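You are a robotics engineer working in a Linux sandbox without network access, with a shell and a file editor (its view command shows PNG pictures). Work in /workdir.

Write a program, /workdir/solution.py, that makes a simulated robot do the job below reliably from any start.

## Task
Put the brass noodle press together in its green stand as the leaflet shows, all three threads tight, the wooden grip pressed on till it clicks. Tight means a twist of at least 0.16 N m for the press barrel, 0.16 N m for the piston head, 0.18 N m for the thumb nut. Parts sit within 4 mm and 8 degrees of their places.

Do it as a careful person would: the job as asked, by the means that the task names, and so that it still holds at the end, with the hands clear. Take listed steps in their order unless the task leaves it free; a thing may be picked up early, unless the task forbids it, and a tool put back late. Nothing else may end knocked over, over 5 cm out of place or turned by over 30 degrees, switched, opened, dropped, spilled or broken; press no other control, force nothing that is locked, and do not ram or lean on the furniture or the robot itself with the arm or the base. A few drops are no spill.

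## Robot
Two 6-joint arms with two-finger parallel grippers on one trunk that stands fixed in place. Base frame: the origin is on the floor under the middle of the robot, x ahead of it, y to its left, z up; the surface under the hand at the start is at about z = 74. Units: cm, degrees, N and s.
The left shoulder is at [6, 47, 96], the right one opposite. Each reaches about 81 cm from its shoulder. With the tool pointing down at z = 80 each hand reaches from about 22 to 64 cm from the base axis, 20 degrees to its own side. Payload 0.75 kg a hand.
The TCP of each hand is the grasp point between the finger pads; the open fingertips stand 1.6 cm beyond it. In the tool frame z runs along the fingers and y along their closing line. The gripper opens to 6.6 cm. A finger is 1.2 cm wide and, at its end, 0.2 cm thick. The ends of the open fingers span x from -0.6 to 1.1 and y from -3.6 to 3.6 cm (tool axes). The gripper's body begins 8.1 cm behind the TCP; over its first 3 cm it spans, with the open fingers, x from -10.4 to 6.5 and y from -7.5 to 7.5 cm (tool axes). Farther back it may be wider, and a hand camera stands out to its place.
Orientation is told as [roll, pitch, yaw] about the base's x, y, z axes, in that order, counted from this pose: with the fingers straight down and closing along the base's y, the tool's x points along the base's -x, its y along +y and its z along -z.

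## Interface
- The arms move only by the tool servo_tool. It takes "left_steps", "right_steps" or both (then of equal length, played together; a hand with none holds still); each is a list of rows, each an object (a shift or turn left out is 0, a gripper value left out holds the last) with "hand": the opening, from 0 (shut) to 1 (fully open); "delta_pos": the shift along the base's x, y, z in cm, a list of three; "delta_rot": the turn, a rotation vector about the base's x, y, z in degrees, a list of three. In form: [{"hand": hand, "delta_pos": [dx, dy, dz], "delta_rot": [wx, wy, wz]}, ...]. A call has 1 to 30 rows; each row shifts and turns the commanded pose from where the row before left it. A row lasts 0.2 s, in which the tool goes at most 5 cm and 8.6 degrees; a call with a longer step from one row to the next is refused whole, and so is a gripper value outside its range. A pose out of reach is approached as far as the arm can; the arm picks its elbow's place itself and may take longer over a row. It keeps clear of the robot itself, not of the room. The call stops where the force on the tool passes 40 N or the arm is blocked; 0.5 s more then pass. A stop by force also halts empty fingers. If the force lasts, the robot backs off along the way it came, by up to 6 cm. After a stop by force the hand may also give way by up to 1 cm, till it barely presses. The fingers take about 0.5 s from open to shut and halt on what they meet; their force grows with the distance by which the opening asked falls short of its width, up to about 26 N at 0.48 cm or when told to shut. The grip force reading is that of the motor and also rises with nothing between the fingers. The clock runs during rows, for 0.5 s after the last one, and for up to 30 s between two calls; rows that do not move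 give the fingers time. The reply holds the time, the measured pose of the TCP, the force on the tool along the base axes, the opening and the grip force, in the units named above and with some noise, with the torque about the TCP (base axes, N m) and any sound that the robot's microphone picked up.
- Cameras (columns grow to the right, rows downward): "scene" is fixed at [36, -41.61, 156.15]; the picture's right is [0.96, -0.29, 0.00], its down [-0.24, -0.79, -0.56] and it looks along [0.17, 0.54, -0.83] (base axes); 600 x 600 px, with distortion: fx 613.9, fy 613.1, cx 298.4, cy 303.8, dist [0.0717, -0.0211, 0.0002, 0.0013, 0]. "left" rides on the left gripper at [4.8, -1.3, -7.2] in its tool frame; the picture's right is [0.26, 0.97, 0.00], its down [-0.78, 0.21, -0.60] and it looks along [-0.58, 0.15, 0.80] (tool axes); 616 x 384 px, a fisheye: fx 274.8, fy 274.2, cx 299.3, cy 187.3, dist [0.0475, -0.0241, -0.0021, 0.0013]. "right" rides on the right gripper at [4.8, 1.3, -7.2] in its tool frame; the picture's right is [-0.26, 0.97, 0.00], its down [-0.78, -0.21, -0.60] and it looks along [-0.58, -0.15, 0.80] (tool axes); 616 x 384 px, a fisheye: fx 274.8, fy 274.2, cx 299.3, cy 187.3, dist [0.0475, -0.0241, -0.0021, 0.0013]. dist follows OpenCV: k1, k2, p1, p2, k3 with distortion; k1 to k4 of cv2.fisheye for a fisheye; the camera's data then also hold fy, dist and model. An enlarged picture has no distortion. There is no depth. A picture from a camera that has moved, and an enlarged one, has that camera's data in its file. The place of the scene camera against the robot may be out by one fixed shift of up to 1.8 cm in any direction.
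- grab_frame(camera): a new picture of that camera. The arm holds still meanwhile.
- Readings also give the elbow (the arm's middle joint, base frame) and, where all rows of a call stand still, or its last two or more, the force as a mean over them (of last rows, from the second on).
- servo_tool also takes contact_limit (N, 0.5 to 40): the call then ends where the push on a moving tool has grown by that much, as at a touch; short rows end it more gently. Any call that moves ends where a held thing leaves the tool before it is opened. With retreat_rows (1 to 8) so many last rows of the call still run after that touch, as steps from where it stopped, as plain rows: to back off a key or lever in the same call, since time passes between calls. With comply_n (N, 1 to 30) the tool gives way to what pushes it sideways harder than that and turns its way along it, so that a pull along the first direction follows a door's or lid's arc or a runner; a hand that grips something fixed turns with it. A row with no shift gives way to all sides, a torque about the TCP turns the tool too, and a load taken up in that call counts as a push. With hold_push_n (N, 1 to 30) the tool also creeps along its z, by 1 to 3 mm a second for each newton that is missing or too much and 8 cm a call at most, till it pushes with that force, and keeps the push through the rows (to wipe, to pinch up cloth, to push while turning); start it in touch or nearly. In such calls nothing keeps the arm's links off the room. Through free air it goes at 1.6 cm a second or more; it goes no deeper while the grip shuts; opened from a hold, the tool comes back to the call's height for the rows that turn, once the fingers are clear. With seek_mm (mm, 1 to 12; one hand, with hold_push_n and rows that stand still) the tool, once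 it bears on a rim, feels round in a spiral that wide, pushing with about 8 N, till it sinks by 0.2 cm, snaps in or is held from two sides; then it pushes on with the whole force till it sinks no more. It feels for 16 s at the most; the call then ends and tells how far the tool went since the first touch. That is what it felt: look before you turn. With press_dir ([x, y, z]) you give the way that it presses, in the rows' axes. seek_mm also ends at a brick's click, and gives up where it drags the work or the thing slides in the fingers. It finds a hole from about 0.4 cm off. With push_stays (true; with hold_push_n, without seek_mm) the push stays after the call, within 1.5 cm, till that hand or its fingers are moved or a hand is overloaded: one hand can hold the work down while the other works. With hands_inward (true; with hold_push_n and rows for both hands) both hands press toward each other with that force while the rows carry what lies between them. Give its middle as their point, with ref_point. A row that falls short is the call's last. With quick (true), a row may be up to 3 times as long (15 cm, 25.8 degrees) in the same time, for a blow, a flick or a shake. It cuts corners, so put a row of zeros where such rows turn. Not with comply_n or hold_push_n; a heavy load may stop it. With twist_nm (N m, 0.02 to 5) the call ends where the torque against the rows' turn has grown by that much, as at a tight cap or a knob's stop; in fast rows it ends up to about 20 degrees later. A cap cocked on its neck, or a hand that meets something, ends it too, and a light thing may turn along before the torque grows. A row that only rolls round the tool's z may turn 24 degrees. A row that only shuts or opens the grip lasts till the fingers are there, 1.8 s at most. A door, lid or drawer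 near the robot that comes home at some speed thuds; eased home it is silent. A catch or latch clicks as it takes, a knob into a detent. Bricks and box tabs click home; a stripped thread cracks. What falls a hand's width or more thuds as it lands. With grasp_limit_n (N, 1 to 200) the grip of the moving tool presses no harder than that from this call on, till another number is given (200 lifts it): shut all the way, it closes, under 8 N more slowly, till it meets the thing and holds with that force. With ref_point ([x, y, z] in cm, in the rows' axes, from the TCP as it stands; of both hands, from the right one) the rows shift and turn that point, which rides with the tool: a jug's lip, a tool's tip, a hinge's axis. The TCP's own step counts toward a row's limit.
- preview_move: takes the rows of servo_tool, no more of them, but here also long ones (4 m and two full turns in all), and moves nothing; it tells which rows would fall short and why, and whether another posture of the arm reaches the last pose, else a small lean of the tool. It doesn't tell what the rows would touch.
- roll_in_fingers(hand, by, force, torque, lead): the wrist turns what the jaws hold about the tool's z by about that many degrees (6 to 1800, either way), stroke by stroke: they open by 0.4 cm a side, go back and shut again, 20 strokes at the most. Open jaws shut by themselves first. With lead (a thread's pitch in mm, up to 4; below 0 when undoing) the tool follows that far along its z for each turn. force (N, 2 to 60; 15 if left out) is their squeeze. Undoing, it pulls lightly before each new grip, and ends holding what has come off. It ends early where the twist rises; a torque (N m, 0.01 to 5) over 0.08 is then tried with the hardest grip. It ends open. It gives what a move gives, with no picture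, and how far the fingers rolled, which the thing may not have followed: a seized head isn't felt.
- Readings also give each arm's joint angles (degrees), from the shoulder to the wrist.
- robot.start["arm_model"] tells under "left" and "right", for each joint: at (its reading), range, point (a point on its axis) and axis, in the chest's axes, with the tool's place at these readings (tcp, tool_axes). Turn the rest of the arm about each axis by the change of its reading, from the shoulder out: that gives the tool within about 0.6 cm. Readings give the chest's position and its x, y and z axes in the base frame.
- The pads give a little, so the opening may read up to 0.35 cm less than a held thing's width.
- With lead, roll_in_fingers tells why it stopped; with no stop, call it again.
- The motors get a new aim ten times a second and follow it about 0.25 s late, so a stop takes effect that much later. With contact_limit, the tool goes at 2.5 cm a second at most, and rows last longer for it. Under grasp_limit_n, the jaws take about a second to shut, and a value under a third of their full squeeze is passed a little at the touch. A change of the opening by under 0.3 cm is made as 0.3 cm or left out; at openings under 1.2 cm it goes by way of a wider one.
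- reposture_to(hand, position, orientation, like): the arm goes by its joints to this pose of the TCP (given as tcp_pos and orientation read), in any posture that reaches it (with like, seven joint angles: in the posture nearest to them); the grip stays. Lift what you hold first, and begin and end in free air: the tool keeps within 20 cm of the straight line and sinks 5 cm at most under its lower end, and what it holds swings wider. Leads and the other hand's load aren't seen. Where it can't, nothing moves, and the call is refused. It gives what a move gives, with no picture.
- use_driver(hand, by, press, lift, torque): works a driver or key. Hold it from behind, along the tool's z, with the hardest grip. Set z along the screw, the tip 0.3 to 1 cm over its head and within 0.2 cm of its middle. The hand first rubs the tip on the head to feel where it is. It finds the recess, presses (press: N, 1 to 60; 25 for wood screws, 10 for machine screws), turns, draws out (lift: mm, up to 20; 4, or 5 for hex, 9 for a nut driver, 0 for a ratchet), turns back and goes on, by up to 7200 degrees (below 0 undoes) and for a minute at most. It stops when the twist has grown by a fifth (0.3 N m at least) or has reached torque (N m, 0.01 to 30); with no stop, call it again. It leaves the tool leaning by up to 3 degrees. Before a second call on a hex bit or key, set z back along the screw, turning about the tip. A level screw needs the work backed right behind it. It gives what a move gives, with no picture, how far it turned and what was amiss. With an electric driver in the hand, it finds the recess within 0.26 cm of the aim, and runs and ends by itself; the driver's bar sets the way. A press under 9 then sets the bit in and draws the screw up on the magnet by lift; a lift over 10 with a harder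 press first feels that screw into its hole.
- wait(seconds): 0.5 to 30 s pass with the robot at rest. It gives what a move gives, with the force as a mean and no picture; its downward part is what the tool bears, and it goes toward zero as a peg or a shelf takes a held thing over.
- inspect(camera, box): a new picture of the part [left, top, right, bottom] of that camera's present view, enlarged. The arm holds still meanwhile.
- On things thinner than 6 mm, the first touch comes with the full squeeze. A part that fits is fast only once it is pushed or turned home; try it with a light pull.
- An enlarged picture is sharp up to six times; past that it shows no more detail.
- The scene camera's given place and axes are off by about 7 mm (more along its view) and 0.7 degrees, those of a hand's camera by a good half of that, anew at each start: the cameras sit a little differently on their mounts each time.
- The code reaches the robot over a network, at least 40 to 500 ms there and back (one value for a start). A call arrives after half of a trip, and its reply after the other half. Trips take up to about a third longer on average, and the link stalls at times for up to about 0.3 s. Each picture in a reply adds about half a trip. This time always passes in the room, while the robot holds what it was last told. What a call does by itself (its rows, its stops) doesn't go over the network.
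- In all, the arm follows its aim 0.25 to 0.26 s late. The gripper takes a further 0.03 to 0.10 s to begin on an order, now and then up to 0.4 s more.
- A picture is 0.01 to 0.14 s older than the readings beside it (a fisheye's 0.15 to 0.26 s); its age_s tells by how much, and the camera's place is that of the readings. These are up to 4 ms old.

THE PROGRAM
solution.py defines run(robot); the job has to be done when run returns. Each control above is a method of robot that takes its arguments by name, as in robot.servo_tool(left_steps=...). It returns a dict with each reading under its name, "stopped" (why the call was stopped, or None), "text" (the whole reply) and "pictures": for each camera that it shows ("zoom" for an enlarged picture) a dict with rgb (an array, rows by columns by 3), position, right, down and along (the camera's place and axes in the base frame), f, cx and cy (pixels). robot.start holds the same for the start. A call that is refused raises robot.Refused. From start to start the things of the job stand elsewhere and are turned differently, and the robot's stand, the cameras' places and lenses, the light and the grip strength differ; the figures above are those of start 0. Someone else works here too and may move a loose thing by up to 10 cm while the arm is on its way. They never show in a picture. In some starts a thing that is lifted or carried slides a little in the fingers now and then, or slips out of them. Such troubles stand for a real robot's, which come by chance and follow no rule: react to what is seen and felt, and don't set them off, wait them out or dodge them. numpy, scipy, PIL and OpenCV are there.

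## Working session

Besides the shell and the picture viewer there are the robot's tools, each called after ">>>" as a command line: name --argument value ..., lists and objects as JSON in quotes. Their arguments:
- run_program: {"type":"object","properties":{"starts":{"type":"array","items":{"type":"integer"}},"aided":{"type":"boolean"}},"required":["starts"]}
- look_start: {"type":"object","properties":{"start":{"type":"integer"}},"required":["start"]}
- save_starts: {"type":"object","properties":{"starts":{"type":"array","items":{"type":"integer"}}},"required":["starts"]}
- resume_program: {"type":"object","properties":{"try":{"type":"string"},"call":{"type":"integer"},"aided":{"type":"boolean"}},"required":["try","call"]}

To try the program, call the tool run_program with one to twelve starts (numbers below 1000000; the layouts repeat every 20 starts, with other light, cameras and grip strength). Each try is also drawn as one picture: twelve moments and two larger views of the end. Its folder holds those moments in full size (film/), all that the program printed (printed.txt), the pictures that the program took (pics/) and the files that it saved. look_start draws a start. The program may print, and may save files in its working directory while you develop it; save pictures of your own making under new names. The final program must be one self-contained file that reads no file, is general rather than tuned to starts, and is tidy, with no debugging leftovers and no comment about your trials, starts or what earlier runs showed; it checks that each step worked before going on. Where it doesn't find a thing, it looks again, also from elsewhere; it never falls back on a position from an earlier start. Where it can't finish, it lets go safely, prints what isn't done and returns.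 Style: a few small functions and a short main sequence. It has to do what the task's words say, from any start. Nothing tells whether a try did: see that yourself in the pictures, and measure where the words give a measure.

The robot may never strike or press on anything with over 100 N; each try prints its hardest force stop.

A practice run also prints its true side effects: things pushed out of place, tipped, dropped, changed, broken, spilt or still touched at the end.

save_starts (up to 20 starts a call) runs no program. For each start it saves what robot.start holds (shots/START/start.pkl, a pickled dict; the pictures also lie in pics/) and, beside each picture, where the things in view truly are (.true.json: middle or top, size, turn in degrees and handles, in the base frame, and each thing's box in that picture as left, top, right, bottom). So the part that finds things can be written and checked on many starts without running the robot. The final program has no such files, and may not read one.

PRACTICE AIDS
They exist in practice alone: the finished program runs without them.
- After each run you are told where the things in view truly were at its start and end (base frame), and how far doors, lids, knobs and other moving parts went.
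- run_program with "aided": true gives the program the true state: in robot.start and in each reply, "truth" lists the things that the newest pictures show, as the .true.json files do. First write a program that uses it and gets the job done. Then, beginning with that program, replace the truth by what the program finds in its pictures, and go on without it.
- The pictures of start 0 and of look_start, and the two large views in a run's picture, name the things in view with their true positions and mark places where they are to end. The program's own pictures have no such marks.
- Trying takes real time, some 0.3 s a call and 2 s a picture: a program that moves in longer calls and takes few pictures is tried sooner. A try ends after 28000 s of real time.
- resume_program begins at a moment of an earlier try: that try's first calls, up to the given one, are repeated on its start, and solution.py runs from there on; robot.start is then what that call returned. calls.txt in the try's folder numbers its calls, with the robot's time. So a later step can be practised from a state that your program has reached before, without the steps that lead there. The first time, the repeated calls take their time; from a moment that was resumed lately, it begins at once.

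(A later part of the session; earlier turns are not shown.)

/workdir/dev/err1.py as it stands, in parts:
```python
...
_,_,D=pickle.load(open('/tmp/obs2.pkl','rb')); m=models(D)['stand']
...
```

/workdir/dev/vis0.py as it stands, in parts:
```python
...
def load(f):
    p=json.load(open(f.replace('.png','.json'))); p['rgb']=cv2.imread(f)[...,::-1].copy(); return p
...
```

```bash
cd /workdir; ls; ls src dev tools runs; cat src/a_geo.py src/b_arm.py
```

```text
dev
pics
runs
shots
solution.py
src
start0
tools
dev:
D.pkl
an1.py
an2.py
an3.py
base0.py
e1.py
e2.py
e3.py
e4.py
e5.py
err.pkl
err1.py
err2.py
geo1.py
geo2.py
geo3.py
kin0.py
reach.py
vis0.py
x0.py
x1.py
x2.py
x3.py
x4.py
x5.py
x6.py

runs:
002_start8
003_start8
003_start9
004_start1
005_start1
006_start3
006_start5
006_start6
007_start3
008_start3
009_start6
010_start6
011_start6
012_start6
013_start6
014_start6
015_start6
016_start6
017_start6
018_start6
019_start6
020_start6
021_start6

src:
a_geo.py
b_arm.py

tools:
m.py
mont.py
plot.py
import cv2
import numpy as np
from numpy.linalg import inv, norm
from scipy.spatial.transform import Rotation

UP = np.array([0.0, 0.0, 1.0])
DOWNWARD = np.diag([-1.0, 1.0, -1.0])


class Trouble(Exception):
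    """A step could not be done."""


# ---------------------------------------------------------------- poses (cm, degrees)

def pose(place=(0, 0, 0), turn=(0, 0, 0)):
    T = np.eye(4)
    T[:3, :3] = Rotation.from_rotvec(np.array(turn, float), degrees=True).as_matrix()
    T[:3, 3] = place
    return T


def turn_of(T):
    return Rotation.from_matrix(T[:3, :3]).as_rotvec(degrees=True)


def gap(A, B):
    """The shift and the turn, in the outer axes, that lead from pose A to pose B."""
    return np.r_[B[:3, 3] - A[:3, 3], turn_of(B @ inv(A))]


def moved(T, step):
    return pose(T[:3, 3] + step[:3], step[3:]) @ pose(-T[:3, 3]) @ T


def raised(T, dz):
    return pose(UP * dz) @ T


def apply(T, points):
    return np.asarray(points, float) @ T[:3, :3].T + T[:3, 3]


def unit(v):
    return v / np.maximum(norm(v, axis=-1, keepdims=True), 1e-9)


def wrap(angle, period=360):
    return (angle + period / 2) % period - period / 2


def yaw_of(T):
    return np.degrees(np.arctan2(T[1, 0], T[0, 0]))


def tilt_of(T):
    return np.degrees(np.arccos(np.clip(T[2, 2], -1, 1)))


def leaning(point, lean, heading, back=0.0):
    """A hand pose whose fingers lean from plumb towards heading, with the TCP short of point by back."""
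    T = pose(point, UP * heading) @ pose(turn=(0, -lean, 0))
    T[:3, :3] = T[:3, :3] @ DOWNWARD
    return T @ pose((0, 0, -back))


# ---------------------------------------------------------------- the arms

class Arm:
    """One arm, steered in true coordinates: joint offsets and joint friction are allowed for."""

    JOINTS = [0, 1, 3, 4, 5, 6]

    def __init__(self, robot, side):
        self.robot, self.side = robot, side
        model, chest = robot.start["arm_model"][side], np.array(robot.start["chest position"])
        self.rest = np.array(model["at"])[self.JOINTS]
        self.points = np.array(model["point"])[self.JOINTS] + chest
        self.axes = unit(np.array(model["axis"])[self.JOINTS])
        self.tool = pose(model["tcp"] + chest, turn_of(np.array(model["tool_axes"]).T))
        self.offset = np.zeros(6)                               # true joint angle minus reading
        self.play = np.array([0.2, 0.8, 0.5, 0.15, 0.2, 0.15])  # how far friction lets a joint trail
        self.sag = np.array([0, -1.2, -0.5, 0, -0.3, 0])                            # aim minus reading, without friction
        self.take(robot.start)
        self.aim = self.q.copy()

    def fk(self, q, jacobian=False):
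        T, axes, points = np.eye(4), [], []
        turns = Rotation.from_rotvec(self.axes * (q - self.rest)[:, None], degrees=True).as_matrix()
        for R, axis, point in zip(turns, self.axes, self.points):
            axes.append(T[:3, :3] @ axis)
            points.append(apply(T, point))
            T = T @ np.vstack([np.c_[R, point - R @ point], [0, 0, 0, 1]])
        T = T @ self.tool
        if not jacobian:
            return T
        return T, np.c_[np.radians(np.cross(axes, T[:3, 3] - np.array(points))), axes].T

    def ik(self, T, q):
        q = np.array(q, float)
        for _ in range(40):
            now, J = self.fk(q, True)
            miss = gap(now, T)
            if norm(miss) < 1e-3:
                break
            step = np.linalg.solve(J.T @ J + 1e-4 * np.eye(6), J.T @ miss)
            q += step / max(1, np.abs(step).max() / 15)
            q[2] = max(q[2], 15)                                # the elbow stays up
        return q

    def take(self, reply):
        self.reply = reply
        self.read = pose(self["tcp_pos"])
        self.read[:3, :3] = Rotation.from_euler("xyz", self["orientation"], degrees=True).as_matrix() @ DOWNWARD
        self.q = self.ik(self.read, self["joint angles"][self.JOINTS])

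    def __getitem__(self, reading):
        return np.array(self.reply[f"{self.side}_{reading}"])

    @property
    def pose(self):
        return self.fk(self.q + self.offset)

    def send(self, aims, hand=None, **options):
        """Plays one row for each set of joint aims; tells whether all of them ran."""
        poses = [self.fk(q) for q in [self.aim, *aims]]
        steps = [gap(a, b) for a, b in zip(poses, poses[1:])]
        rows = [{"delta_pos": s[:3].tolist(), "delta_rot": s[3:].tolist()} for s in steps]
        if hand is not None:
            rows[0]["hand"] = float(hand)
        self.take(self.robot.servo_tool(**{self.side + "_steps": rows}, **options))
        self.aim = aims[-1]
        if self.reply["stopped"]:
            self.aim = self.q + self.sag
        lead = self.aim - self.q
        self.sag = np.clip(self.sag, lead - self.play, lead + self.play)
        return not self.reply["stopped"]

    def go(self, *path, pace=2.5, **options):
        """Goes through true poses, leading each joint by its friction."""
        q, aims, lead = self.q, [], self.aim - self.q - self.sag
        for A, B in zip((self.pose, *path), path):
            way = gap(A, B)
            count = int(max(norm(way[:3]) / pace, norm(way[3:]) / 6.5)) + 1
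            for i in range(count):
                step = self.ik(moved(A, way * (i + 1) / count), q + self.offset) - self.offset - q
                q, lead = q + step, np.clip(lead + 4 * step, -self.play, self.play)
                aims.append(q + self.sag + lead)
        return all(self.send(aims[i:i + 30], **options) for i in range(0, len(aims), 30))

    def nudge(self, step, **options):
        return self.send([self.ik(moved(self.fk(self.aim), np.array(step, float)), self.aim)], **options)

    def settle(self, T, point=None, across=0.1, height=0.1, tries=25):
        """Brings a point that rides with the hand to where pose T puts it, from above and in small steps."""
        carried = inv(T) @ pose(T[:3, 3] if point is None else point)
        for _ in range(tries):
            miss = gap(self.pose @ carried, T @ carried)
            off, askew = norm(miss[:2]), norm(miss[3:]) > 1.3
            if DEBUG: print('      settle', miss, self['force'])
            if off < across and abs(miss[2]) < height and not askew:
                return True
            if miss[2] > height + 0.1:
                self.go(raised(T, 0.4))
                continue
            wait = min(1.5 * max(off - across, 0), max(-miss[2], 0))
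            drop = np.clip(0.8 * (miss[2] + wait), -0.8, 0.15)
            self.nudge([*miss[:2], drop, *(miss[3:] * askew * 0.8)])
        return False

    def posture(self, T):
        """The joint angles for a pose, with the elbow up and the wrist not flipped."""
        x, y, _ = apply(T, (0, 0, -20)) - self.points[1]
        q = self.ik(T, [np.degrees(np.arctan2(y, x)) * self.axes[0, 2], 30, 80, 0, 45, 0])
        return wrap(q if wrap(q[4]) > 0 else q * [1, 1, 1, 1, -1, 1] + [0, 0, 0, 180, 0, 180])

    def home(self, T):
        """Goes to a pose by the joints, after which the commanded pose is known exactly."""
        self.aim = self.posture(T)
        angles = Rotation.from_matrix(T[:3, :3] @ DOWNWARD).as_euler("xyz", degrees=True)
        self.take(self.robot.reposture_to(hand=self.side, position=T[:3, 3].tolist(), orientation=angles.tolist(),
                                          like=np.insert(self.aim, 2, 0).tolist()))

    def grip(self, width, force=200):
        self.send([self.aim] * 2, hand=width / 6.6, grasp_limit_n=force)
        return float(self["opening"])
```

```bash
cd /workdir; cat dev/x0.py dev/x4.py dev/x5.py
```

```text
import pickle
np.set_printoptions(precision=2,suppress=True,linewidth=200)
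class Log:
    def __init__(s,r): s.r=r; s.start=r.start; s.Refused=r.Refused; s.log=[('start',{},{k:v for k,v in r.start.items() if k!='pictures'})]
    def __getattr__(s,n):
        def f(**k):
            o=getattr(s.r,n)(**k); s.log.append((n,k,{a:b for a,b in o.items() if a!='pictures'}))
            ex=[l for l in o['text'].split('\n') if l and not l.startswith(('left_','right_','time_s','chest','truth')) and 'joints allow' not in l and 'f, cx and cy' not in l]
            if ex and n not in('grab_frame','inspect'): print('   >>',len(s.log)-1,n,' | '.join(ex)[:400])
            return o
        return f
    def save(s): pickle.dump(s.log,open('log.pkl','wb'))
def truth(robot,*names,cam='scene'):
    o=robot.grab_frame(camera=cam); t={x['name'].split()[-1]:x for x in o['truth']}
    for n in names:
        x=t.get(n); print('   T',len(robot.log)-1,n,x and {k:v for k,v in x.items() if k not in('name','box','size')})
    return t
def run(robot):
    robot=Log(robot)
    try: main(robot)
    finally: robot.save()
OFF6=dict(left=[0.57,0.02,-0.27,-1.36,-0.1,-1.89],right=[0.69,0.49,-0.4,-2.51,0.25,-0.31])
DEBUG=False
def heading(a): return yaw_of(a.pose@pose(turn=(0,180,0)))
def arc(P,lean,h0,h1,back,dz=0):
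    n=int(abs(h0-h1)/6)+1
    return [leaning(P+UP*dz*t,lean,h0+(h1-h0)*t,back) for t in np.linspace(0,1,n+1)[1:]]
def stroke(a,P,lean,h0,h1,back,op=6.6,twist=.3,dz=0):
    a.go(*arc(P,lean,heading(a),h0,back))
    ok=a.settle(leaning(P,lean,h0,back),P,across=.15,height=.15)
    w=a.grip(0); Ts=arc(P,lean,h0,h1,back,dz)
    r=a.go(*Ts,twist_nm=twist); print('stroke',ok,w,r,round(heading(a)),gap(Ts[-1],a.pose)[:3],'T',a['torque'],a['opening'])
    a.grip(op); return r
def pick(a,T,force=200,op=6.6,up=6):
    a.go(raised(T,up),hand=op/6.6); a.go(raised(T,1.5)); print(a.settle(T,across=.12,height=.1))
    print('grip',a.grip(0,force),a['gripper_force'],gap(T,a.pose))
def arms(robot):
    L,R=Arm(robot,'left'),Arm(robot,'right')
    for a in L,R: a.offset=np.array(OFF6[a.side])
    return L,R
def inhand(robot,a,name):
    t=truth(robot,name,cam=a.side)[name]; return apply(inv(a.pose),t['centre'])
def over(T,rel,target): return pose(np.array(target)-apply(T,rel))@T
DEBUG=True
def main(robot):
    L,R=arms(robot)
    R.go(R.pose@pose((0,0,-7))); R.home(leaning((44,-20,99),43,0)); print(R.q); R.go(leaning((45,-24,88),43,-5))
    T=leaning((47.1,-24,75.95),43,-5,back=1.0)
    pick(R,T,op=4); R.go(raised(T,22)); print(gap(raised(T,22),R.pose)); truth(robot,'washer',cam='right'); 
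    P=np.array([51.0,4.0,95.6+.15]); T=leaning(P,43,45,back=1.0)
    R.go(raised(T,3)); R.go(raised(T,1.5)); T=over(T,inhand(robot,R,'washer'),P); R.settle(raised(T,.25),P,across=.06); truth(robot,'head','washer',cam='right')
    for dz in(0,-.25,-.5):
        R.settle(raised(T,dz),P,tries=4); truth(robot,'head','washer',cam='right')
    R.grip(4); t=truth(robot,'head','washer',cam='right'); R.go(raised(T,4)); robot.grab_frame(camera='right')
```

```bash
cd /workdir; cat dev/vis0.py dev/base0.py
```

```text
import numpy as np, json, cv2
from scipy.spatial.transform import Rotation as Rot
def pose(p=(0,0,0),w=(0,0,0)):
    T=np.eye(4); T[:3,:3]=Rot.from_rotvec(w,degrees=True).as_matrix(); T[:3,3]=p; return T
def app(T,X): return np.asarray(X,float)@T[:3,:3].T+T[:3,3]
inv=np.linalg.inv
def unit(v): return v/np.maximum(np.linalg.norm(v,axis=-1,keepdims=True),1e-9)
class Lathe:
    def __init__(s,prof,at=None,soft=(),gap=0,n=72):
        s.prof=np.array(prof,float); s.at=np.eye(4) if at is None else at; s.soft=soft; s.gap=gap; s.n=n
    def edges(s,eye):
        e=app(inv(s.at),eye); P=[];T=[];I=[]
        for i,(r,z) in enumerate(s.prof):
            if r>0:
                a=(np.arange(s.n)+.5)*2*np.pi/s.n; keep=np.ones(s.n,bool)
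                if i in s.soft:
                    keep[:]=False
                    if 0<i<len(s.prof)-1:
                        face=[d[1]*(e[0]*np.cos(a)+e[1]*np.sin(a)-r)-d[0]*(e[2]-z) for d in np.diff(s.prof[i-1:i+2],axis=0)]
                        keep=face[0]*face[1]<0
                P.append(np.c_[r*np.cos(a),r*np.sin(a),z+0*a]); T.append(np.c_[-np.sin(a),np.cos(a),0*a]); I.append(np.where(keep,i,-1))
        for i,((r0,z0),(r1,z1)) in enumerate(zip(s.prof[:-1],s.prof[1:])):
            if z1<=z0: continue
            c=(r0+(r1-r0)/(z1-z0)*(e[2]-z0))/np.hypot(e[0],e[1])
            ok=abs(c)<1; c=np.clip(c,-1,1)
            for sg in(1,-1):
                a=np.arctan2(e[1],e[0])+sg*np.arccos(c); t=(np.arange(16)+.5)/16; r=r0+(r1-r0)*t
                P.append(np.c_[r*np.cos(a),r*np.sin(a),z0+(z1-z0)*t]); T.append(np.tile(unit(np.array([(r1-r0)*np.cos(a),(r1-r0)*np.sin(a),z1-z0])),(16,1))); I.append(np.full(16,100+i if ok else -1))
        P,T,I=map(np.concatenate,(P,T,I))
        I=np.where(np.abs(P[:,1])<s.gap*1.15,-1,I)
        return app(s.at,P),T@s.at[:3,:3].T,I
    def hides(s,eye,X):
        M=inv(s.at); X=app(M,X); d=app(M,eye)-X; d=unit(d); hit=np.zeros(len(X),bool)
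        for (r0,z0),(r1,z1) in zip(s.prof[:-1],s.prof[1:]):
            with np.errstate(all='ignore'):
                if abs(z1-z0)<1e-6:
                    t=(z0-X[:,2])/d[:,2]; H=X+t[:,None]*d; r=np.hypot(H[:,0],H[:,1])
                    hit|=(t>0.02)&(r>=min(r0,r1))&(r<=max(r0,r1))
                else:
                    k=(r1-r0)/(z1-z0); rr=r0+k*(X[:,2]-z0); dr=k*d[:,2]
                    a=d[:,0]**2+d[:,1]**2-dr**2; b=X[:,0]*d[:,0]+X[:,1]*d[:,1]-rr*dr; c=X[:,0]**2+X[:,1]**2-rr**2
                    q=np.sqrt(b*b-a*c)
                    for t in((-b-q)/a,(-b+q)/a):
                        z=X[:,2]+t*d[:,2]; hit|=(t>0.02)&(z>=min(z0,z1))&(z<=max(z0,z1))
        return hit
class Box:
    def __init__(s,lo,hi,bevel=0.05,n=16): s.lo=np.array(lo,float); s.hi=np.array(hi,float); s.bevel=bevel; s.n=n
    def edges(s,eye):
        P=[];T=[];I=[]; mid=(s.lo+s.hi)/2; h=(s.hi-s.lo)/2-s.bevel
        for ax in range(3):
            u,v=(ax+1)%3,(ax+2)%3
            for su in(1,-1):
                for sv in(1,-1):
                    c=mid.copy(); c[u]+=su*h[u]; c[v]+=sv*h[v]; e=eye-c
                    n=np.zeros(3); n[u],n[v]=-e[v],e[u]; n=unit(n)
                    if n[u]*su<0: n=-n
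                    sil=n[v]*sv>=0
                    t=((np.arange(s.n)+.5)/s.n*2-1)*h[ax]; p=np.tile(c+n*s.bevel,(s.n,1)); p[:,ax]+=t
                    P.append(p); T.append(np.tile(np.eye(3)[ax],(s.n,1))); I.append(np.full(s.n,200 if sil else -1))
        return map(np.concatenate,(P,T,I))
    def hides(s,eye,X):
        d=unit(eye-X); k=s.bevel*0.7+0.005
        with np.errstate(all='ignore'):
            a=(s.lo+k-X)/d; b=(s.hi-k-X)/d
        t0=np.minimum(a,b).max(1); t1=np.maximum(a,b).min(1)
        return (t1>t0)&(t1>0.02)
def edges(model,eye):
    E=[tuple(m.edges(eye)) for m in model]
    P,T,I=(np.concatenate([e[k] for e in E]) for k in range(3))
    return P,T,I
def visible(model,eye,P):
    hit=np.zeros(len(P),bool)
    for m in model: hit|=m.hides(eye,P)
    return ~hit
class View:
    def __init__(s,p):
        s.rgb=p['rgb']; s.f=p['f']; s.c=np.array([p['cx'],p['cy']]); s.T=np.eye(4)
        s.T[:3,:3]=Rot.from_matrix(np.array([p['right'],p['down'],p['along']]).T).as_matrix(); s.T[:3,3]=p['position']
        s.img=cv2.GaussianBlur(np.log(s.rgb.astype(np.float32)+15),(0,0),0.8)
    def px(s,X): return X[...,:2]/X[...,2:]*s.f+s.c
def load(f):
    p=json.load(open(f.replace('.png','.json'))); p['rgb']=cv2.imread(f)[...,::-1].copy(); return p
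def match(v,u,n,L):
    k=np.arange(-L-1,L+2,1.0); t=n[:,::-1]*[1,-1]; prof=0
    for o in(-2,0,2):
        g=(u[:,None]+n[:,None]*k[None,:,None]+t[:,None]*o).astype(np.float32)
        prof=prof+cv2.remap(v.img,g[...,0],g[...,1],cv2.INTER_LINEAR,borderMode=cv2.BORDER_REPLICATE)/3
    G=np.linalg.norm(prof[:,2:]-prof[:,:-2],axis=2)/2; k=k[1:-1]
    pk=np.zeros_like(G,bool); pk[:,1:-1]=(G[:,1:-1]>G[:,:-2])&(G[:,1:-1]>=G[:,2:])&(G[:,1:-1]>0.015)
    sc=pk*np.sqrt(G)*np.exp(-0.5*(k/(0.6*L))**2); j=np.clip(sc.argmax(1),1,len(k)-2); i=np.arange(len(u))
    a,b,c=G[i,j-1],G[i,j],G[i,j+1]
    return k[j]+np.clip(0.5*(a-c)/np.minimum(a-2*b+c,-1e-9),-.5,.5),np.where(sc.max(1)>0,b,0)
def setup(v,model,M):
    eye=inv(M)[:3,3]; P,T,I=edges(model,eye); X=app(M,P); u=v.px(X); t=unit(v.px(app(M,P+T*.01))-u); n=t[:,::-1]*[1,-1]
    H,W=v.rgb.shape[:2]
    ok=(I>=0)&visible(model,eye,P)&(u>3).all(1)&(u<[W-4,H-4]).all(1)
    return P,u,n,ok,I
def dark(v,u,n):
    return np.zeros(len(u),bool)
def fit(v,model,M,Ls=(20,20,12,12,8,8,5,5,3,3),sig=(1,1,1,5,5,5)):
    M0=M.copy()
    for L in Ls:
        P,u,n,ok,I=setup(v,model,M); P,u,n=P[ok],u[ok],n[ok]; d,g=match(v,u,n,L)
        J=np.stack([((v.px(app(M@pose(*(np.eye(6)[i]*1e-3).reshape(2,3)),P))-u)*n).sum(1)/1e-3 for i in range(6)],1)
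        D=inv(M0)@M; x0=np.r_[D[:3,3],Rot.from_matrix(D[:3,:3]).as_rotvec(degrees=True)]; x=np.zeros(6); W=np.diag(1/np.array(sig,float)**2)
        for it in range(6):
            r=d-J@x; w=np.minimum(g/0.05,1)/(1+(r/(L*.25))**2)**2/(L*.25)**2
            x=np.linalg.solve((J.T*w)@J+W,(J.T*w)@d-W@x0)
        M=M@pose(x[:3],x[3:])
    return M,np.mean((np.abs(r)<1)&(g>0))
def coarse(v,model,M,R=80):
    P,u,n,ok,I=setup(v,model,M); u,n=u[ok],n[ok]
    im=cv2.GaussianBlur(v.img,(0,0),2.0); gx=cv2.Sobel(im,cv2.CV_32F,1,0)/8; gy=cv2.Sobel(im,cv2.CV_32F,0,1)/8
    A=np.stack([(gx*gx-gy*gy).sum(2),2*(gx*gy).sum(2)],2); A/=((gx*gx+gy*gy).sum(2)+0.01**2)[...,None]
    A=np.pad(A,((R,R),(R,R),(0,0))); S=0
    for (x,y),(a,b) in zip(np.round(u).astype(int),n): S=S+A[y:y+2*R+1,x:x+2*R+1]@np.float32([a*a-b*b,2*a*b])
    j=np.unravel_index(S.argmax(),S.shape); sh=np.array(j[::-1])-R
    c=app(M,P[ok].mean(0)); c2=np.r_[(v.px(c)+sh-v.c)/v.f,1]; w=np.cross(unit(c),unit(c2))
    return pose(w=np.degrees(w))@M
def draw(v,model,M,im=None,S=1):
    if im is None: im=cv2.resize(v.rgb,None,fx=S,fy=S,interpolation=cv2.INTER_CUBIC)
    P,u,n,ok,I=setup(v,model,M)
    for p in u[ok]: cv2.circle(im,tuple(np.round(((p+.5)*S-.5)*16).astype(int)),12,(0,255,255),-1,cv2.LINE_AA,4)
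    return im
def models(d):
    g=lambda k:d[k]
    m={}
    m['ring']=[Lathe([(g('r_hole'),0),(g('r_out'),0),(g('r_out'),g('r_h')),(g('r_in'),g('r_h')),(g('r_in'),g('r_led')),(g('r_hole'),g('r_led')),(g('r_hole'),0)])]+[Box((a,-g('r_lw'),g('r_l0')),(b,g('r_lw'),g('r_l1')),.08,6) for a,b in((2.7,g('r_lx')),(-g('r_lx'),-2.7))]
    m['stand']=[Box((-g('s_x'),-g('s_y'),g('s_z0')),(g('s_x'),g('s_y'),g('s_h')),g('s_b'),40),Lathe([(g('s_out'),g('s_h')),(g('s_out'),g('s_top')),(g('s_in'),g('s_top')),(g('s_in'),g('s_h'))],gap=.7)]
    m['disc']=[Lathe([(0,0),(g('d_r'),0),(g('d_r'),g('d_h')),(0,g('d_h'))])]
    m['barrel']=[Lathe([(g('b_in'),0),(g('b_out'),0),(g('b_out'),g('b_h')),(g('b_in'),g('b_h')),(g('b_in'),0)])]+[Lathe([(g('b_hr'),2.45),(g('b_hr'),g('b_hx0')),(g('b_hr1'),g('b_hx')),(0,g('b_hx'))],pose((0,0,g('b_hz')),(0,s*90,0)),soft=(0,1),n=12) for s in(1,-1)]
    m['head']=[Lathe([(0,0),(g('h_r0'),0),(g('h_r0'),g('h_z0')),(0.6,g('h_z0')),(0.6,g('h_z1')),(g('h_r1'),g('h_z1')),(g('h_r1'),g('h_z2')),(g('h_r2'),g('h_z3')),(g('h_r3'),g('h_z4')),(g('h_rod'),g('h_z4')),(g('h_rod'),g('h_z5')),(g('h_col'),g('h_z6')),(g('h_col'),g('h_z7')),(g('h_spl'),g('h_z7')),(g('h_spl'),g('h_z8')),(g('h_st'),g('h_z9')),(g('h_st'),g('h_z10')),(g('h_tip'),g('h_top')),(0,g('h_top'))],soft=(3,4,9,10,13,14,15,16))]
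    m['crank']=[Lathe([(g('c_in'),0),(g('c_out'),0),(g('c_out'),g('c_h')),(g('c_in'),g('c_h')),(g('c_in'),0)]),Box((.8,-g('c_w'),0),(g('c_x1'),g('c_w'),g('c_bh')),.1),Box((-g('c_x0'),-g('c_w'),0),(-.8,g('c_w'),g('c_bh')),.1),
        Lathe([(g('c_pr'),g('c_bh')),(g('c_pr'),g('c_pz')),(g('c_pt'),g('c_top')),(0,g('c_top'))],pose((g('c_px'),0,0)),soft=(1,),n=24),
        Lathe([(g('k_r0'),g('c_bh')),(g('k_r1'),g('k_z1')),(g('k_r2'),g('k_z2')),(g('k_r3'),g('k_z3')),(0,g('k_z3'))],pose((g('k_x'),0,0)),soft=(0,),n=24)]
    m['washer']=[Lathe([(g('w_in'),0),(g('w_r'),0),(g('w_r'),g('w_h')),(g('w_in'),g('w_h')),(g('w_in'),0)])]
    m['nut']=[Lathe([(0,0),(g('n_r'),0),(g('n_r'),g('n_z')),(g('n_r1'),g('n_z1')),(g('n_r2'),g('n_z2')),(0,g('n_z2'))],soft=(3,4))]
    m['grip']=[Lathe([(0,0),(g('g_r'),0),(g('g_r1'),g('g_z1')),(g('g_r2'),g('g_z2')),(g('g_r3'),g('g_z3')),(0,g('g_z3'))],soft=())]
    return m
D=dict(c_x1=6,c_x0=6,r_out=2.88,d_r=2.4,w_r=1.1,h_top=12.85,n_z2=1.8,s_x=7,s_z0=0.1,b_h=8.3,r_hole=2.0,r_h=1.5,r_in=2.6,r_led=.3,r_lw=.45,r_l0=0,r_l1=1.2,r_lx=4.0,s_y=5.5,s_h=1.4,s_b=.3,s_out=3.6,s_top=2.1,s_in=3.0,d_h=.2,
 b_in=2.25,b_out=2.45,b_hr=.42,b_hx0=4.6,b_hr1=.28,b_hx=4.9,b_hz=6.0,
 h_r0=2.1,h_z0=.6,h_z1=1.7,h_r1=2.9,h_z2=2.9,h_r2=1.1,h_z3=3.1,h_r3=.9,h_z4=4.2,h_rod=.55,h_z5=9.4,h_col=1.1,h_z6=9.7,h_z7=10,h_spl=.45,h_z8=11.3,h_st=.28,h_z9=11.5,h_z10=12.7,h_tip=.2,
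 c_in=.52,c_out=1.1,c_h=1.5,c_w=.6,c_bh=.7,c_pr=.35,c_pz=3.4,c_pt=.25,c_top=3.7,c_px=5.2,k_r0=.5,k_r1=.8,k_z1=1.2,k_r2=.75,k_z2=1.7,k_r3=.45,k_z3=2.1,k_x=-5.2,
 w_in=.37,w_h=.3,n_r=1.25,n_z=1.2,n_r1=.9,n_z1=1.6,n_r2=.3,g_r=1.0,g_r1=1.0,g_z1=3.0,g_r2=1.2,g_z2=3.65,g_r3=1.0,g_z3=4.2)
TRUE=dict(ring=(48.1,20,74.9,-80),disc=(48.1,31,75.9,-90),crank=(47.1,-13.2,74.9,-78),washer=(47.1,-24,75.7,-90),barrel=(61.1,24,74.9,-105),head=(62.1,-13,74.9,-90),nut=(55.1,-24,74.9,-90),grip=(63.1,-24,74.9,-90),stand=(51.1,4,74.9,-90))
TP={k:pose(v[:3],(0,0,v[3])) for k,v in TRUE.items()}
import numpy as np, json, cv2, pickle, time, os
from scipy.spatial.transform import Rotation as Rot
R0=np.diag([-1.,1,-1])
def ori(o): return Rot.from_euler('xyz',o,degrees=True).as_matrix()@R0
def rv(R): return np.degrees(Rot.from_matrix(R).as_rotvec())
def cam_axes(p): return np.array([p['right'],p['down'],p['along']]).T
def proj(p,X):
    v=(np.atleast_2d(X)-p['position'])@cam_axes(p)
    K=np.array([[p['f'],0,p['cx']],[0,p.get('fy',p['f']),p['cy']],[0,0,1]])
    if p.get('model')=='fisheye':
        return cv2.fisheye.projectPoints(v[None],np.zeros(3),np.zeros(3),K,p['dist'])[0][0]
    return cv2.projectPoints(v,np.zeros(3),np.zeros(3),K,p.get('dist',np.zeros(5)))[0][:,0]
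class A:
    def __init__(s,robot): s.r=robot; s.last=robot.start
    def pose(s,h): return np.array(s.last[h+'_tcp_pos']),ori(s.last[h+'_orientation'])
    def show(s,h,tag=''):
        l=s.last; print(tag,h,l['time_s'],l[h+'_tcp_pos'],l[h+'_orientation'],'F',l[h+'_force'],'T',l[h+'_torque'],'op',l[h+'_opening'],l[h+'_gripper_force'],l['stopped'])
    def rows(s,h,rows,**k):
        s.last=s.r.servo_tool(**{h+'_steps':rows},**k); return s.last
    def by(s,h,d=(0,0,0),w=(0,0,0),n=None,step=3,**k):
        d=np.array(d,float);w=np.array(w,float)
        n=n or int(max(1,np.ceil(np.linalg.norm(d)/step),np.ceil(np.linalg.norm(w)/7)))
        return s.rows(h,[{'delta_pos':list(d/n),'delta_rot':list(w/n)}]*n,**k)
    def to(s,h,p,o=(0,0,0),**k):
        p0,R=s.pose(h); return s.by(h,np.array(p)-p0,rv(ori(o)@R.T),**k)
class Log:
    """Wraps the robot and keeps every call and reply."""
    def __init__(s,r): s.r=r; s.start=r.start; s.Refused=r.Refused; s.log=[('start',{},{k:v for k,v in r.start.items() if k!='pictures'})]
    def __getattr__(s,n):
        def f(**k):
            o=getattr(s.r,n)(**k); s.log.append((n,k,{a:b for a,b in o.items() if a!='pictures'}))
            ex=[l for l in o['text'].split('\n') if l and not l.startswith(('left_','right_','time_s','chest')) and 'joints allow' not in l and 'f, cx and cy' not in l]
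            if ex and n not in('grab_frame','inspect'): print('   >>',len(s.log)-1,n,' | '.join(ex))
            return o
        return f
    def save(s): pickle.dump(s.log,open('log.pkl','wb'))
def look(robot,h,X,rad):
    p=robot.grab_frame(camera=h)['pictures'][h]
    u=proj(p,X)[0]; d=np.linalg.norm(np.array(X)-p['position']); hw=rad/d*p['f']
    H,W=p['rgb'].shape[:2]
    return robot.inspect(camera=h,box=[max(0,u[0]-hw),max(0,u[1]-hw),min(W,u[0]+hw),min(H,u[1]+hw)])
def tool(tilt,az): return Rot.from_euler('yz',[-tilt,az],degrees=True).as_matrix()@R0
def zoom(robot,cam,p,X,rad):
    """p: camera data with its present place"""
    u=proj(p,X)[0]; d=np.linalg.norm(np.array(X)-p['position']); hw=rad/d*p['f']
    H,W=p['rgb'].shape[:2]
    return robot.inspect(camera=cam,box=[max(0,u[0]-hw),max(0,u[1]-hw),min(W,u[0]+hw),min(H,u[1]+hw)])
class B(A):
    def __init__(s,robot):
        A.__init__(s,robot); s.cmd={h:s.pose(h) for h in('left','right')}
        s.mount={}
        for h in s.cmd:
            p,R=s.pose(h); c=robot.start['pictures'][h]; s.mount[h]=(R.T@(c['position']-p),R.T@cam_axes(c))
    def go(s,h,p,R,**k):
        p0,R1=s.cmd[h]; s.cmd[h]=(np.array(p,float),R); return s.by(h,np.array(p)-p0,rv(R@R1.T),**k)
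    def cam(s,h):
        p,R=s.pose(h); c=dict(s.r.start['pictures'][h]); c['position']=p+R@s.mount[h][0]; c['right'],c['down'],c['along']=(R@s.mount[h][1]).T; return c
    def zoom(s,h,X,rad): return zoom(s.r,h,s.cam(h) if h!='scene' else s.r.start['pictures'][h],X,rad)
```

```bash
cd /workdir; cat dev/err1.py dev/err2.py; cat dev/reach.py; cat tools/m.py; python3 -c "
import pickle; print(pickle.load(open('dev/D.pkl','rb')))"
```

```text
import sys,glob,pickle; sys.path.insert(0,'dev')
from vis0 import *
from kin0 import *
import vis0
np.set_printoptions(precision=2,suppress=True,linewidth=200)
_,_,D=pickle.load(open('/tmp/obs2.pkl','rb')); m=models(D)['stand']
old=vis0.setup
def setup2(v,model,M):
    P,u,n,ok,I=old(v,model,M)
    if not hasattr(v,'dk'):
        f=cv2.blur(v.rgb.astype(np.float32),(5,5)); v.dk=cv2.dilate(cv2.erode(((f.max(2)<75)&(f[...,1]<1.15*f[...,0])&(f[...,0]<1.7*f[...,2])).astype(np.uint8),np.ones((5,5))),np.ones((15,15)))>0
    uu=np.clip(np.nan_to_num(u).round().astype(int),0,615)
    return P,u,n,ok&~v.dk[uu[:,1],uu[:,0]],I
vis0.setup=setup2
data=[]
for run in ['006_start3','006_start5','006_start6']:
    log=pickle.load(open(f'runs/{run}/log.pkl','rb')); fs=sorted(glob.glob(f'runs/{run}/pics/*zoom.png')); j=0; last=log[0][2]; prev={}
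    for i,(n,k,o) in enumerate(log):
        if n=='servo_tool': last=o
        if n!='inspect': continue
        f=fs[j]; j+=1; h=k['camera']
        if h=='scene': continue
        v=View(load(f)); M0=inv(v.T)@TP['stand']; best=None
        for s in(0.88,0.94,1,1.06,1.12):
            M=M0.copy(); M[:3,3]*=s
            try: M=coarse(v,m,M,60); M,q=fit(v,m,M,Ls=(30,30,20,20,12,12,8,8,5,5,3,3))
            except Exception as e: continue
            if best is None or q>best[0]: best=(q,M)
        Tc=TP['stand']@inv(best[1]); rd=reading(last,h); Tt=Tc@inv(v.T)@rd
        q=np.array(last[h+'_joint angles'])[USE]
        print(run[4:],h[0],i,round(best[0],2),q.round(),'tcp',Tt[:3,3]-rd[:3,3],'rot(tool)',Rot.from_matrix(rd[:3,:3].T@Tt[:3,:3]).as_rotvec(degrees=True))
        data.append(dict(run=run,h=h,q=q,read=v.T,true=Tc,rd=rd,score=best[0],am=log[0][2]['arm_model'][h],f=f))
pickle.dump(data,open('/tmp/err.pkl','wb'))
import sys,pickle; sys.path.insert(0,'dev')
import numpy as np
from vis0 import *
from kin0 import *
from scipy.optimize import least_squares
np.set_printoptions(precision=2,suppress=True,linewidth=200)
data=pickle.load(open('dev/err.pkl','rb'))
def vec(T): return np.r_[T[:3,3],Rot.from_matrix(T[:3,:3]).as_rotvec(degrees=True)]
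def grav(K,q):
    T,J=K.fk(q); g=np.array([0,0,1.])
    # moment arms of the hand's weight
    Tm=T@pose((0,0,-10)); r=Tm[:3,3]-T[:3,3]
    return np.array([np.degrees(J[:3,i])@g+np.cross(J[3:,i],r)@g for i in range(6)])
for variant in ['off','off+flex','off+gain','off+flex+gain']:
  print(variant)
  for run in ['006_start3','006_start5','006_start6']:
    for h in('left','right'):
        D=[d for d in data if d['run']==run and d['h']==h and d['q'][1]>0 and d['q'][1]<67.5]
        K=Kin(D[0]['am']); G=[grav(K,d['q']) for d in D]
        def res(x,full=False):
            R=[]
            for d,g in zip(D,G):
                q=d['q']; dq=x[:6].copy()
                if 'flex' in variant: dq+=x[12:18]*g/30
                if 'gain' in variant: dq+=x[18:24]*(q-[45,45,60,0,45,0])/60
                T=K.fk(q+dq)[0]@inv(K.fk(q)[0])@d['read']@pose(x[6:9],x[9:12])
                # error measured at the stand
                E=T@inv(d['true']); S=pose((51.1,4,77)); R.append(vec(inv(S)@E@S))
            R=np.array(R)
            if full: return R
            return np.r_[(R/[.03,.03,.03,.15,.15,.15]).ravel(),x[:6]/2,x[6:9]/.4,x[9:12]/.5,x[12:]/2]
        s=least_squares(res,np.zeros(24),loss='soft_l1'); R=res(s.x,True)
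        print(' ',run[4:],h[0],'rms',np.sqrt((R**2).mean(0)),'off',s.x[:6],'mount',s.x[6:12],'\n        flex',s.x[12:18],'gain',s.x[18:])
import pickle,types
exec(open('src/a_geo.py').read()+open('src/b_arm.py').read())
np.set_printoptions(precision=0,suppress=True,linewidth=200)
r=types.SimpleNamespace(start=pickle.load(open('shots/6/start.pkl','rb')))
A={s:Arm(r,s) for s in('left','right')}
def sol(a,P,lean,h):
    az=np.degrees(np.arctan2(*(np.array(P)-a.points[1])[1::-1]))
    q=np.array([az*(1 if a.side=='right' else -1),45,65,0,40,0.])
    for l,hh in zip(np.linspace(20,lean,4),np.linspace(az,az+h,4)): q=a.ik(leaning(P,l,hh),q)
    return q,norm(gap(a.fk(q),leaning(P,lean,az+h)))
for side,P in(('left',(51.1,4,85)),('left',(51.1,4,95.3)),('right',(51.1,4,85)),('right',(51.1,4,95.3)),('right',(51.1,-1.2,97.5)),('right',(62.1,-13,77.2)),('right',(47.1,-13.2,76.2)),('right',(47.1,-24,76.2)),('right',(55.1,-24,76)),('right',(63.1,-24,78))):
    print(side,P)
    for lean in(35,40,45,50):
        print('  ',lean,*[f'{h}:{q[[1,2,3,4]]}'+('!' if e>.01 else '') for h in(0,20,30,40,50,60) for q,e in[sol(A[side],P,lean,h)]])
import cv2,glob,sys,numpy as np
cols=int(sys.argv[1]); sc=float(sys.argv[2]); fs=sys.argv[3:]
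ims=[cv2.imread(f) for f in fs]; H=max(i.shape[0] for i in ims); W=max(i.shape[1] for i in ims); out=[]
for f,i in zip(fs,ims):
    c=np.zeros((H,W,3),np.uint8); c[:i.shape[0],:i.shape[1]]=i; c=cv2.resize(c,None,fx=sc,fy=sc,interpolation=cv2.INTER_AREA); cv2.putText(c,f.split('/')[-1][:-4],(3,12),0,.4,(255,0,255),1,cv2.LINE_AA); out.append(c)
out+=[out[0]*0]*(-len(out)%cols)
cv2.imwrite('/tmp/m.png',np.vstack([np.hstack(out[i:i+cols]) for i in range(0,len(out),cols)]))
{'c_x1': 5.965795191325662, 'c_x0': 5.998804545817806, 'r_out': 2.881809749487534, 'd_r': 2.397868047335734, 'w_r': 1.0823414604069013, 'h_top': 12.90315150309558, 'n_z2': 1.7707671683028188, 's_x': 6.979642839551306, 's_z0': 0.179264944413151, 'b_h': 8.36653051115393, 'r_hole': 1.9919926661919636, 'r_h': 1.5061006993867203, 'r_in': 2.6228598569576254, 'r_led': 0.22988570879410752, 'r_lw': 0.4256251629916512, 'r_l0': 0.027249555748748117, 'r_l1': 1.193595404920792, 'r_lx': 3.9722025887001893, 's_y': 5.480024990921214, 's_h': 1.399483575027034, 's_b': 0.37834726978818445, 's_out': 3.6873304380081517, 's_top': 2.110740509429202, 's_in': 3.0803445957662965, 'd_h': 0.20971180904990233, 'b_in': 2.356656489604439, 'b_out': 2.488482620838044, 'b_hr': 0.44008188296024087, 'b_hx0': 4.618078605153891, 'b_hr1': 0.2914973328264324, 'b_hx': 4.900277331061449, 'b_hz': 5.801193366682118, 'h_r0': 2.05034097350517, 'h_z0': 0.6107581552212464, 'h_z1': 1.6183738971391872, 'h_r1': 2.8925597101547176, 'h_z2': 2.838949240548808, 'h_r2': 1.090383796635647, 'h_z3': 2.9943442017529738, 'h_r3': 0.9473862640751176, 'h_z4': 4.205231144259333, 'h_rod': 0.5945757349555773, 'h_z5': 9.374803662976634, 'h_col': 1.1967597202754041, 'h_z6': 9.798323932210304, 'h_z7': 10.09799107398153, 'h_spl': 0.5005455080549979, 'h_z8': 11.332090829053715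, 'h_st': 0.3001742845871138, 'h_z9': 11.632701955738497, 'h_z10': 12.733759488933684, 'h_tip': 0.19434179438140786, 'c_in': 0.527054759525762, 'c_out': 1.1287031665419587, 'c_h': 1.5041829384315004, 'c_w': 0.6073745086579126, 'c_bh': 0.8052746745433208, 'c_pr': 0.3974791912513594, 'c_pz': 3.366370081305937, 'c_pt': 0.27705460595977055, 'c_top': 3.70661994008552, 'c_px': 5.194260596304371, 'k_r0': 0.5778291747369074, 'k_r1': 0.7673492649329762, 'k_z1': 1.0686097938488117, 'k_r2': 0.7968019686230878, 'k_z2': 1.46382261743154, 'k_r3': 0.5021356098086734, 'k_z3': 1.91508722291979, 'k_x': -5.204712853481286, 'w_in': 0.353384071309019, 'w_h': 0.300173240891235, 'n_r': 1.274555873611978, 'n_z': 1.2048906990050774, 'n_r1': 0.8896759288258304, 'n_z1': 1.5958203861828681, 'n_r2': 0.2949253257453816, 'g_r': 1.0203081549334814, 'g_r1': 1.0555098638665523, 'g_z1': 2.9904881477098955, 'g_r2': 1.2443777440709654, 'g_z2': 3.580467898252364, 'g_r3': 1.047657991552508, 'g_z3': 4.186342557159908}
```

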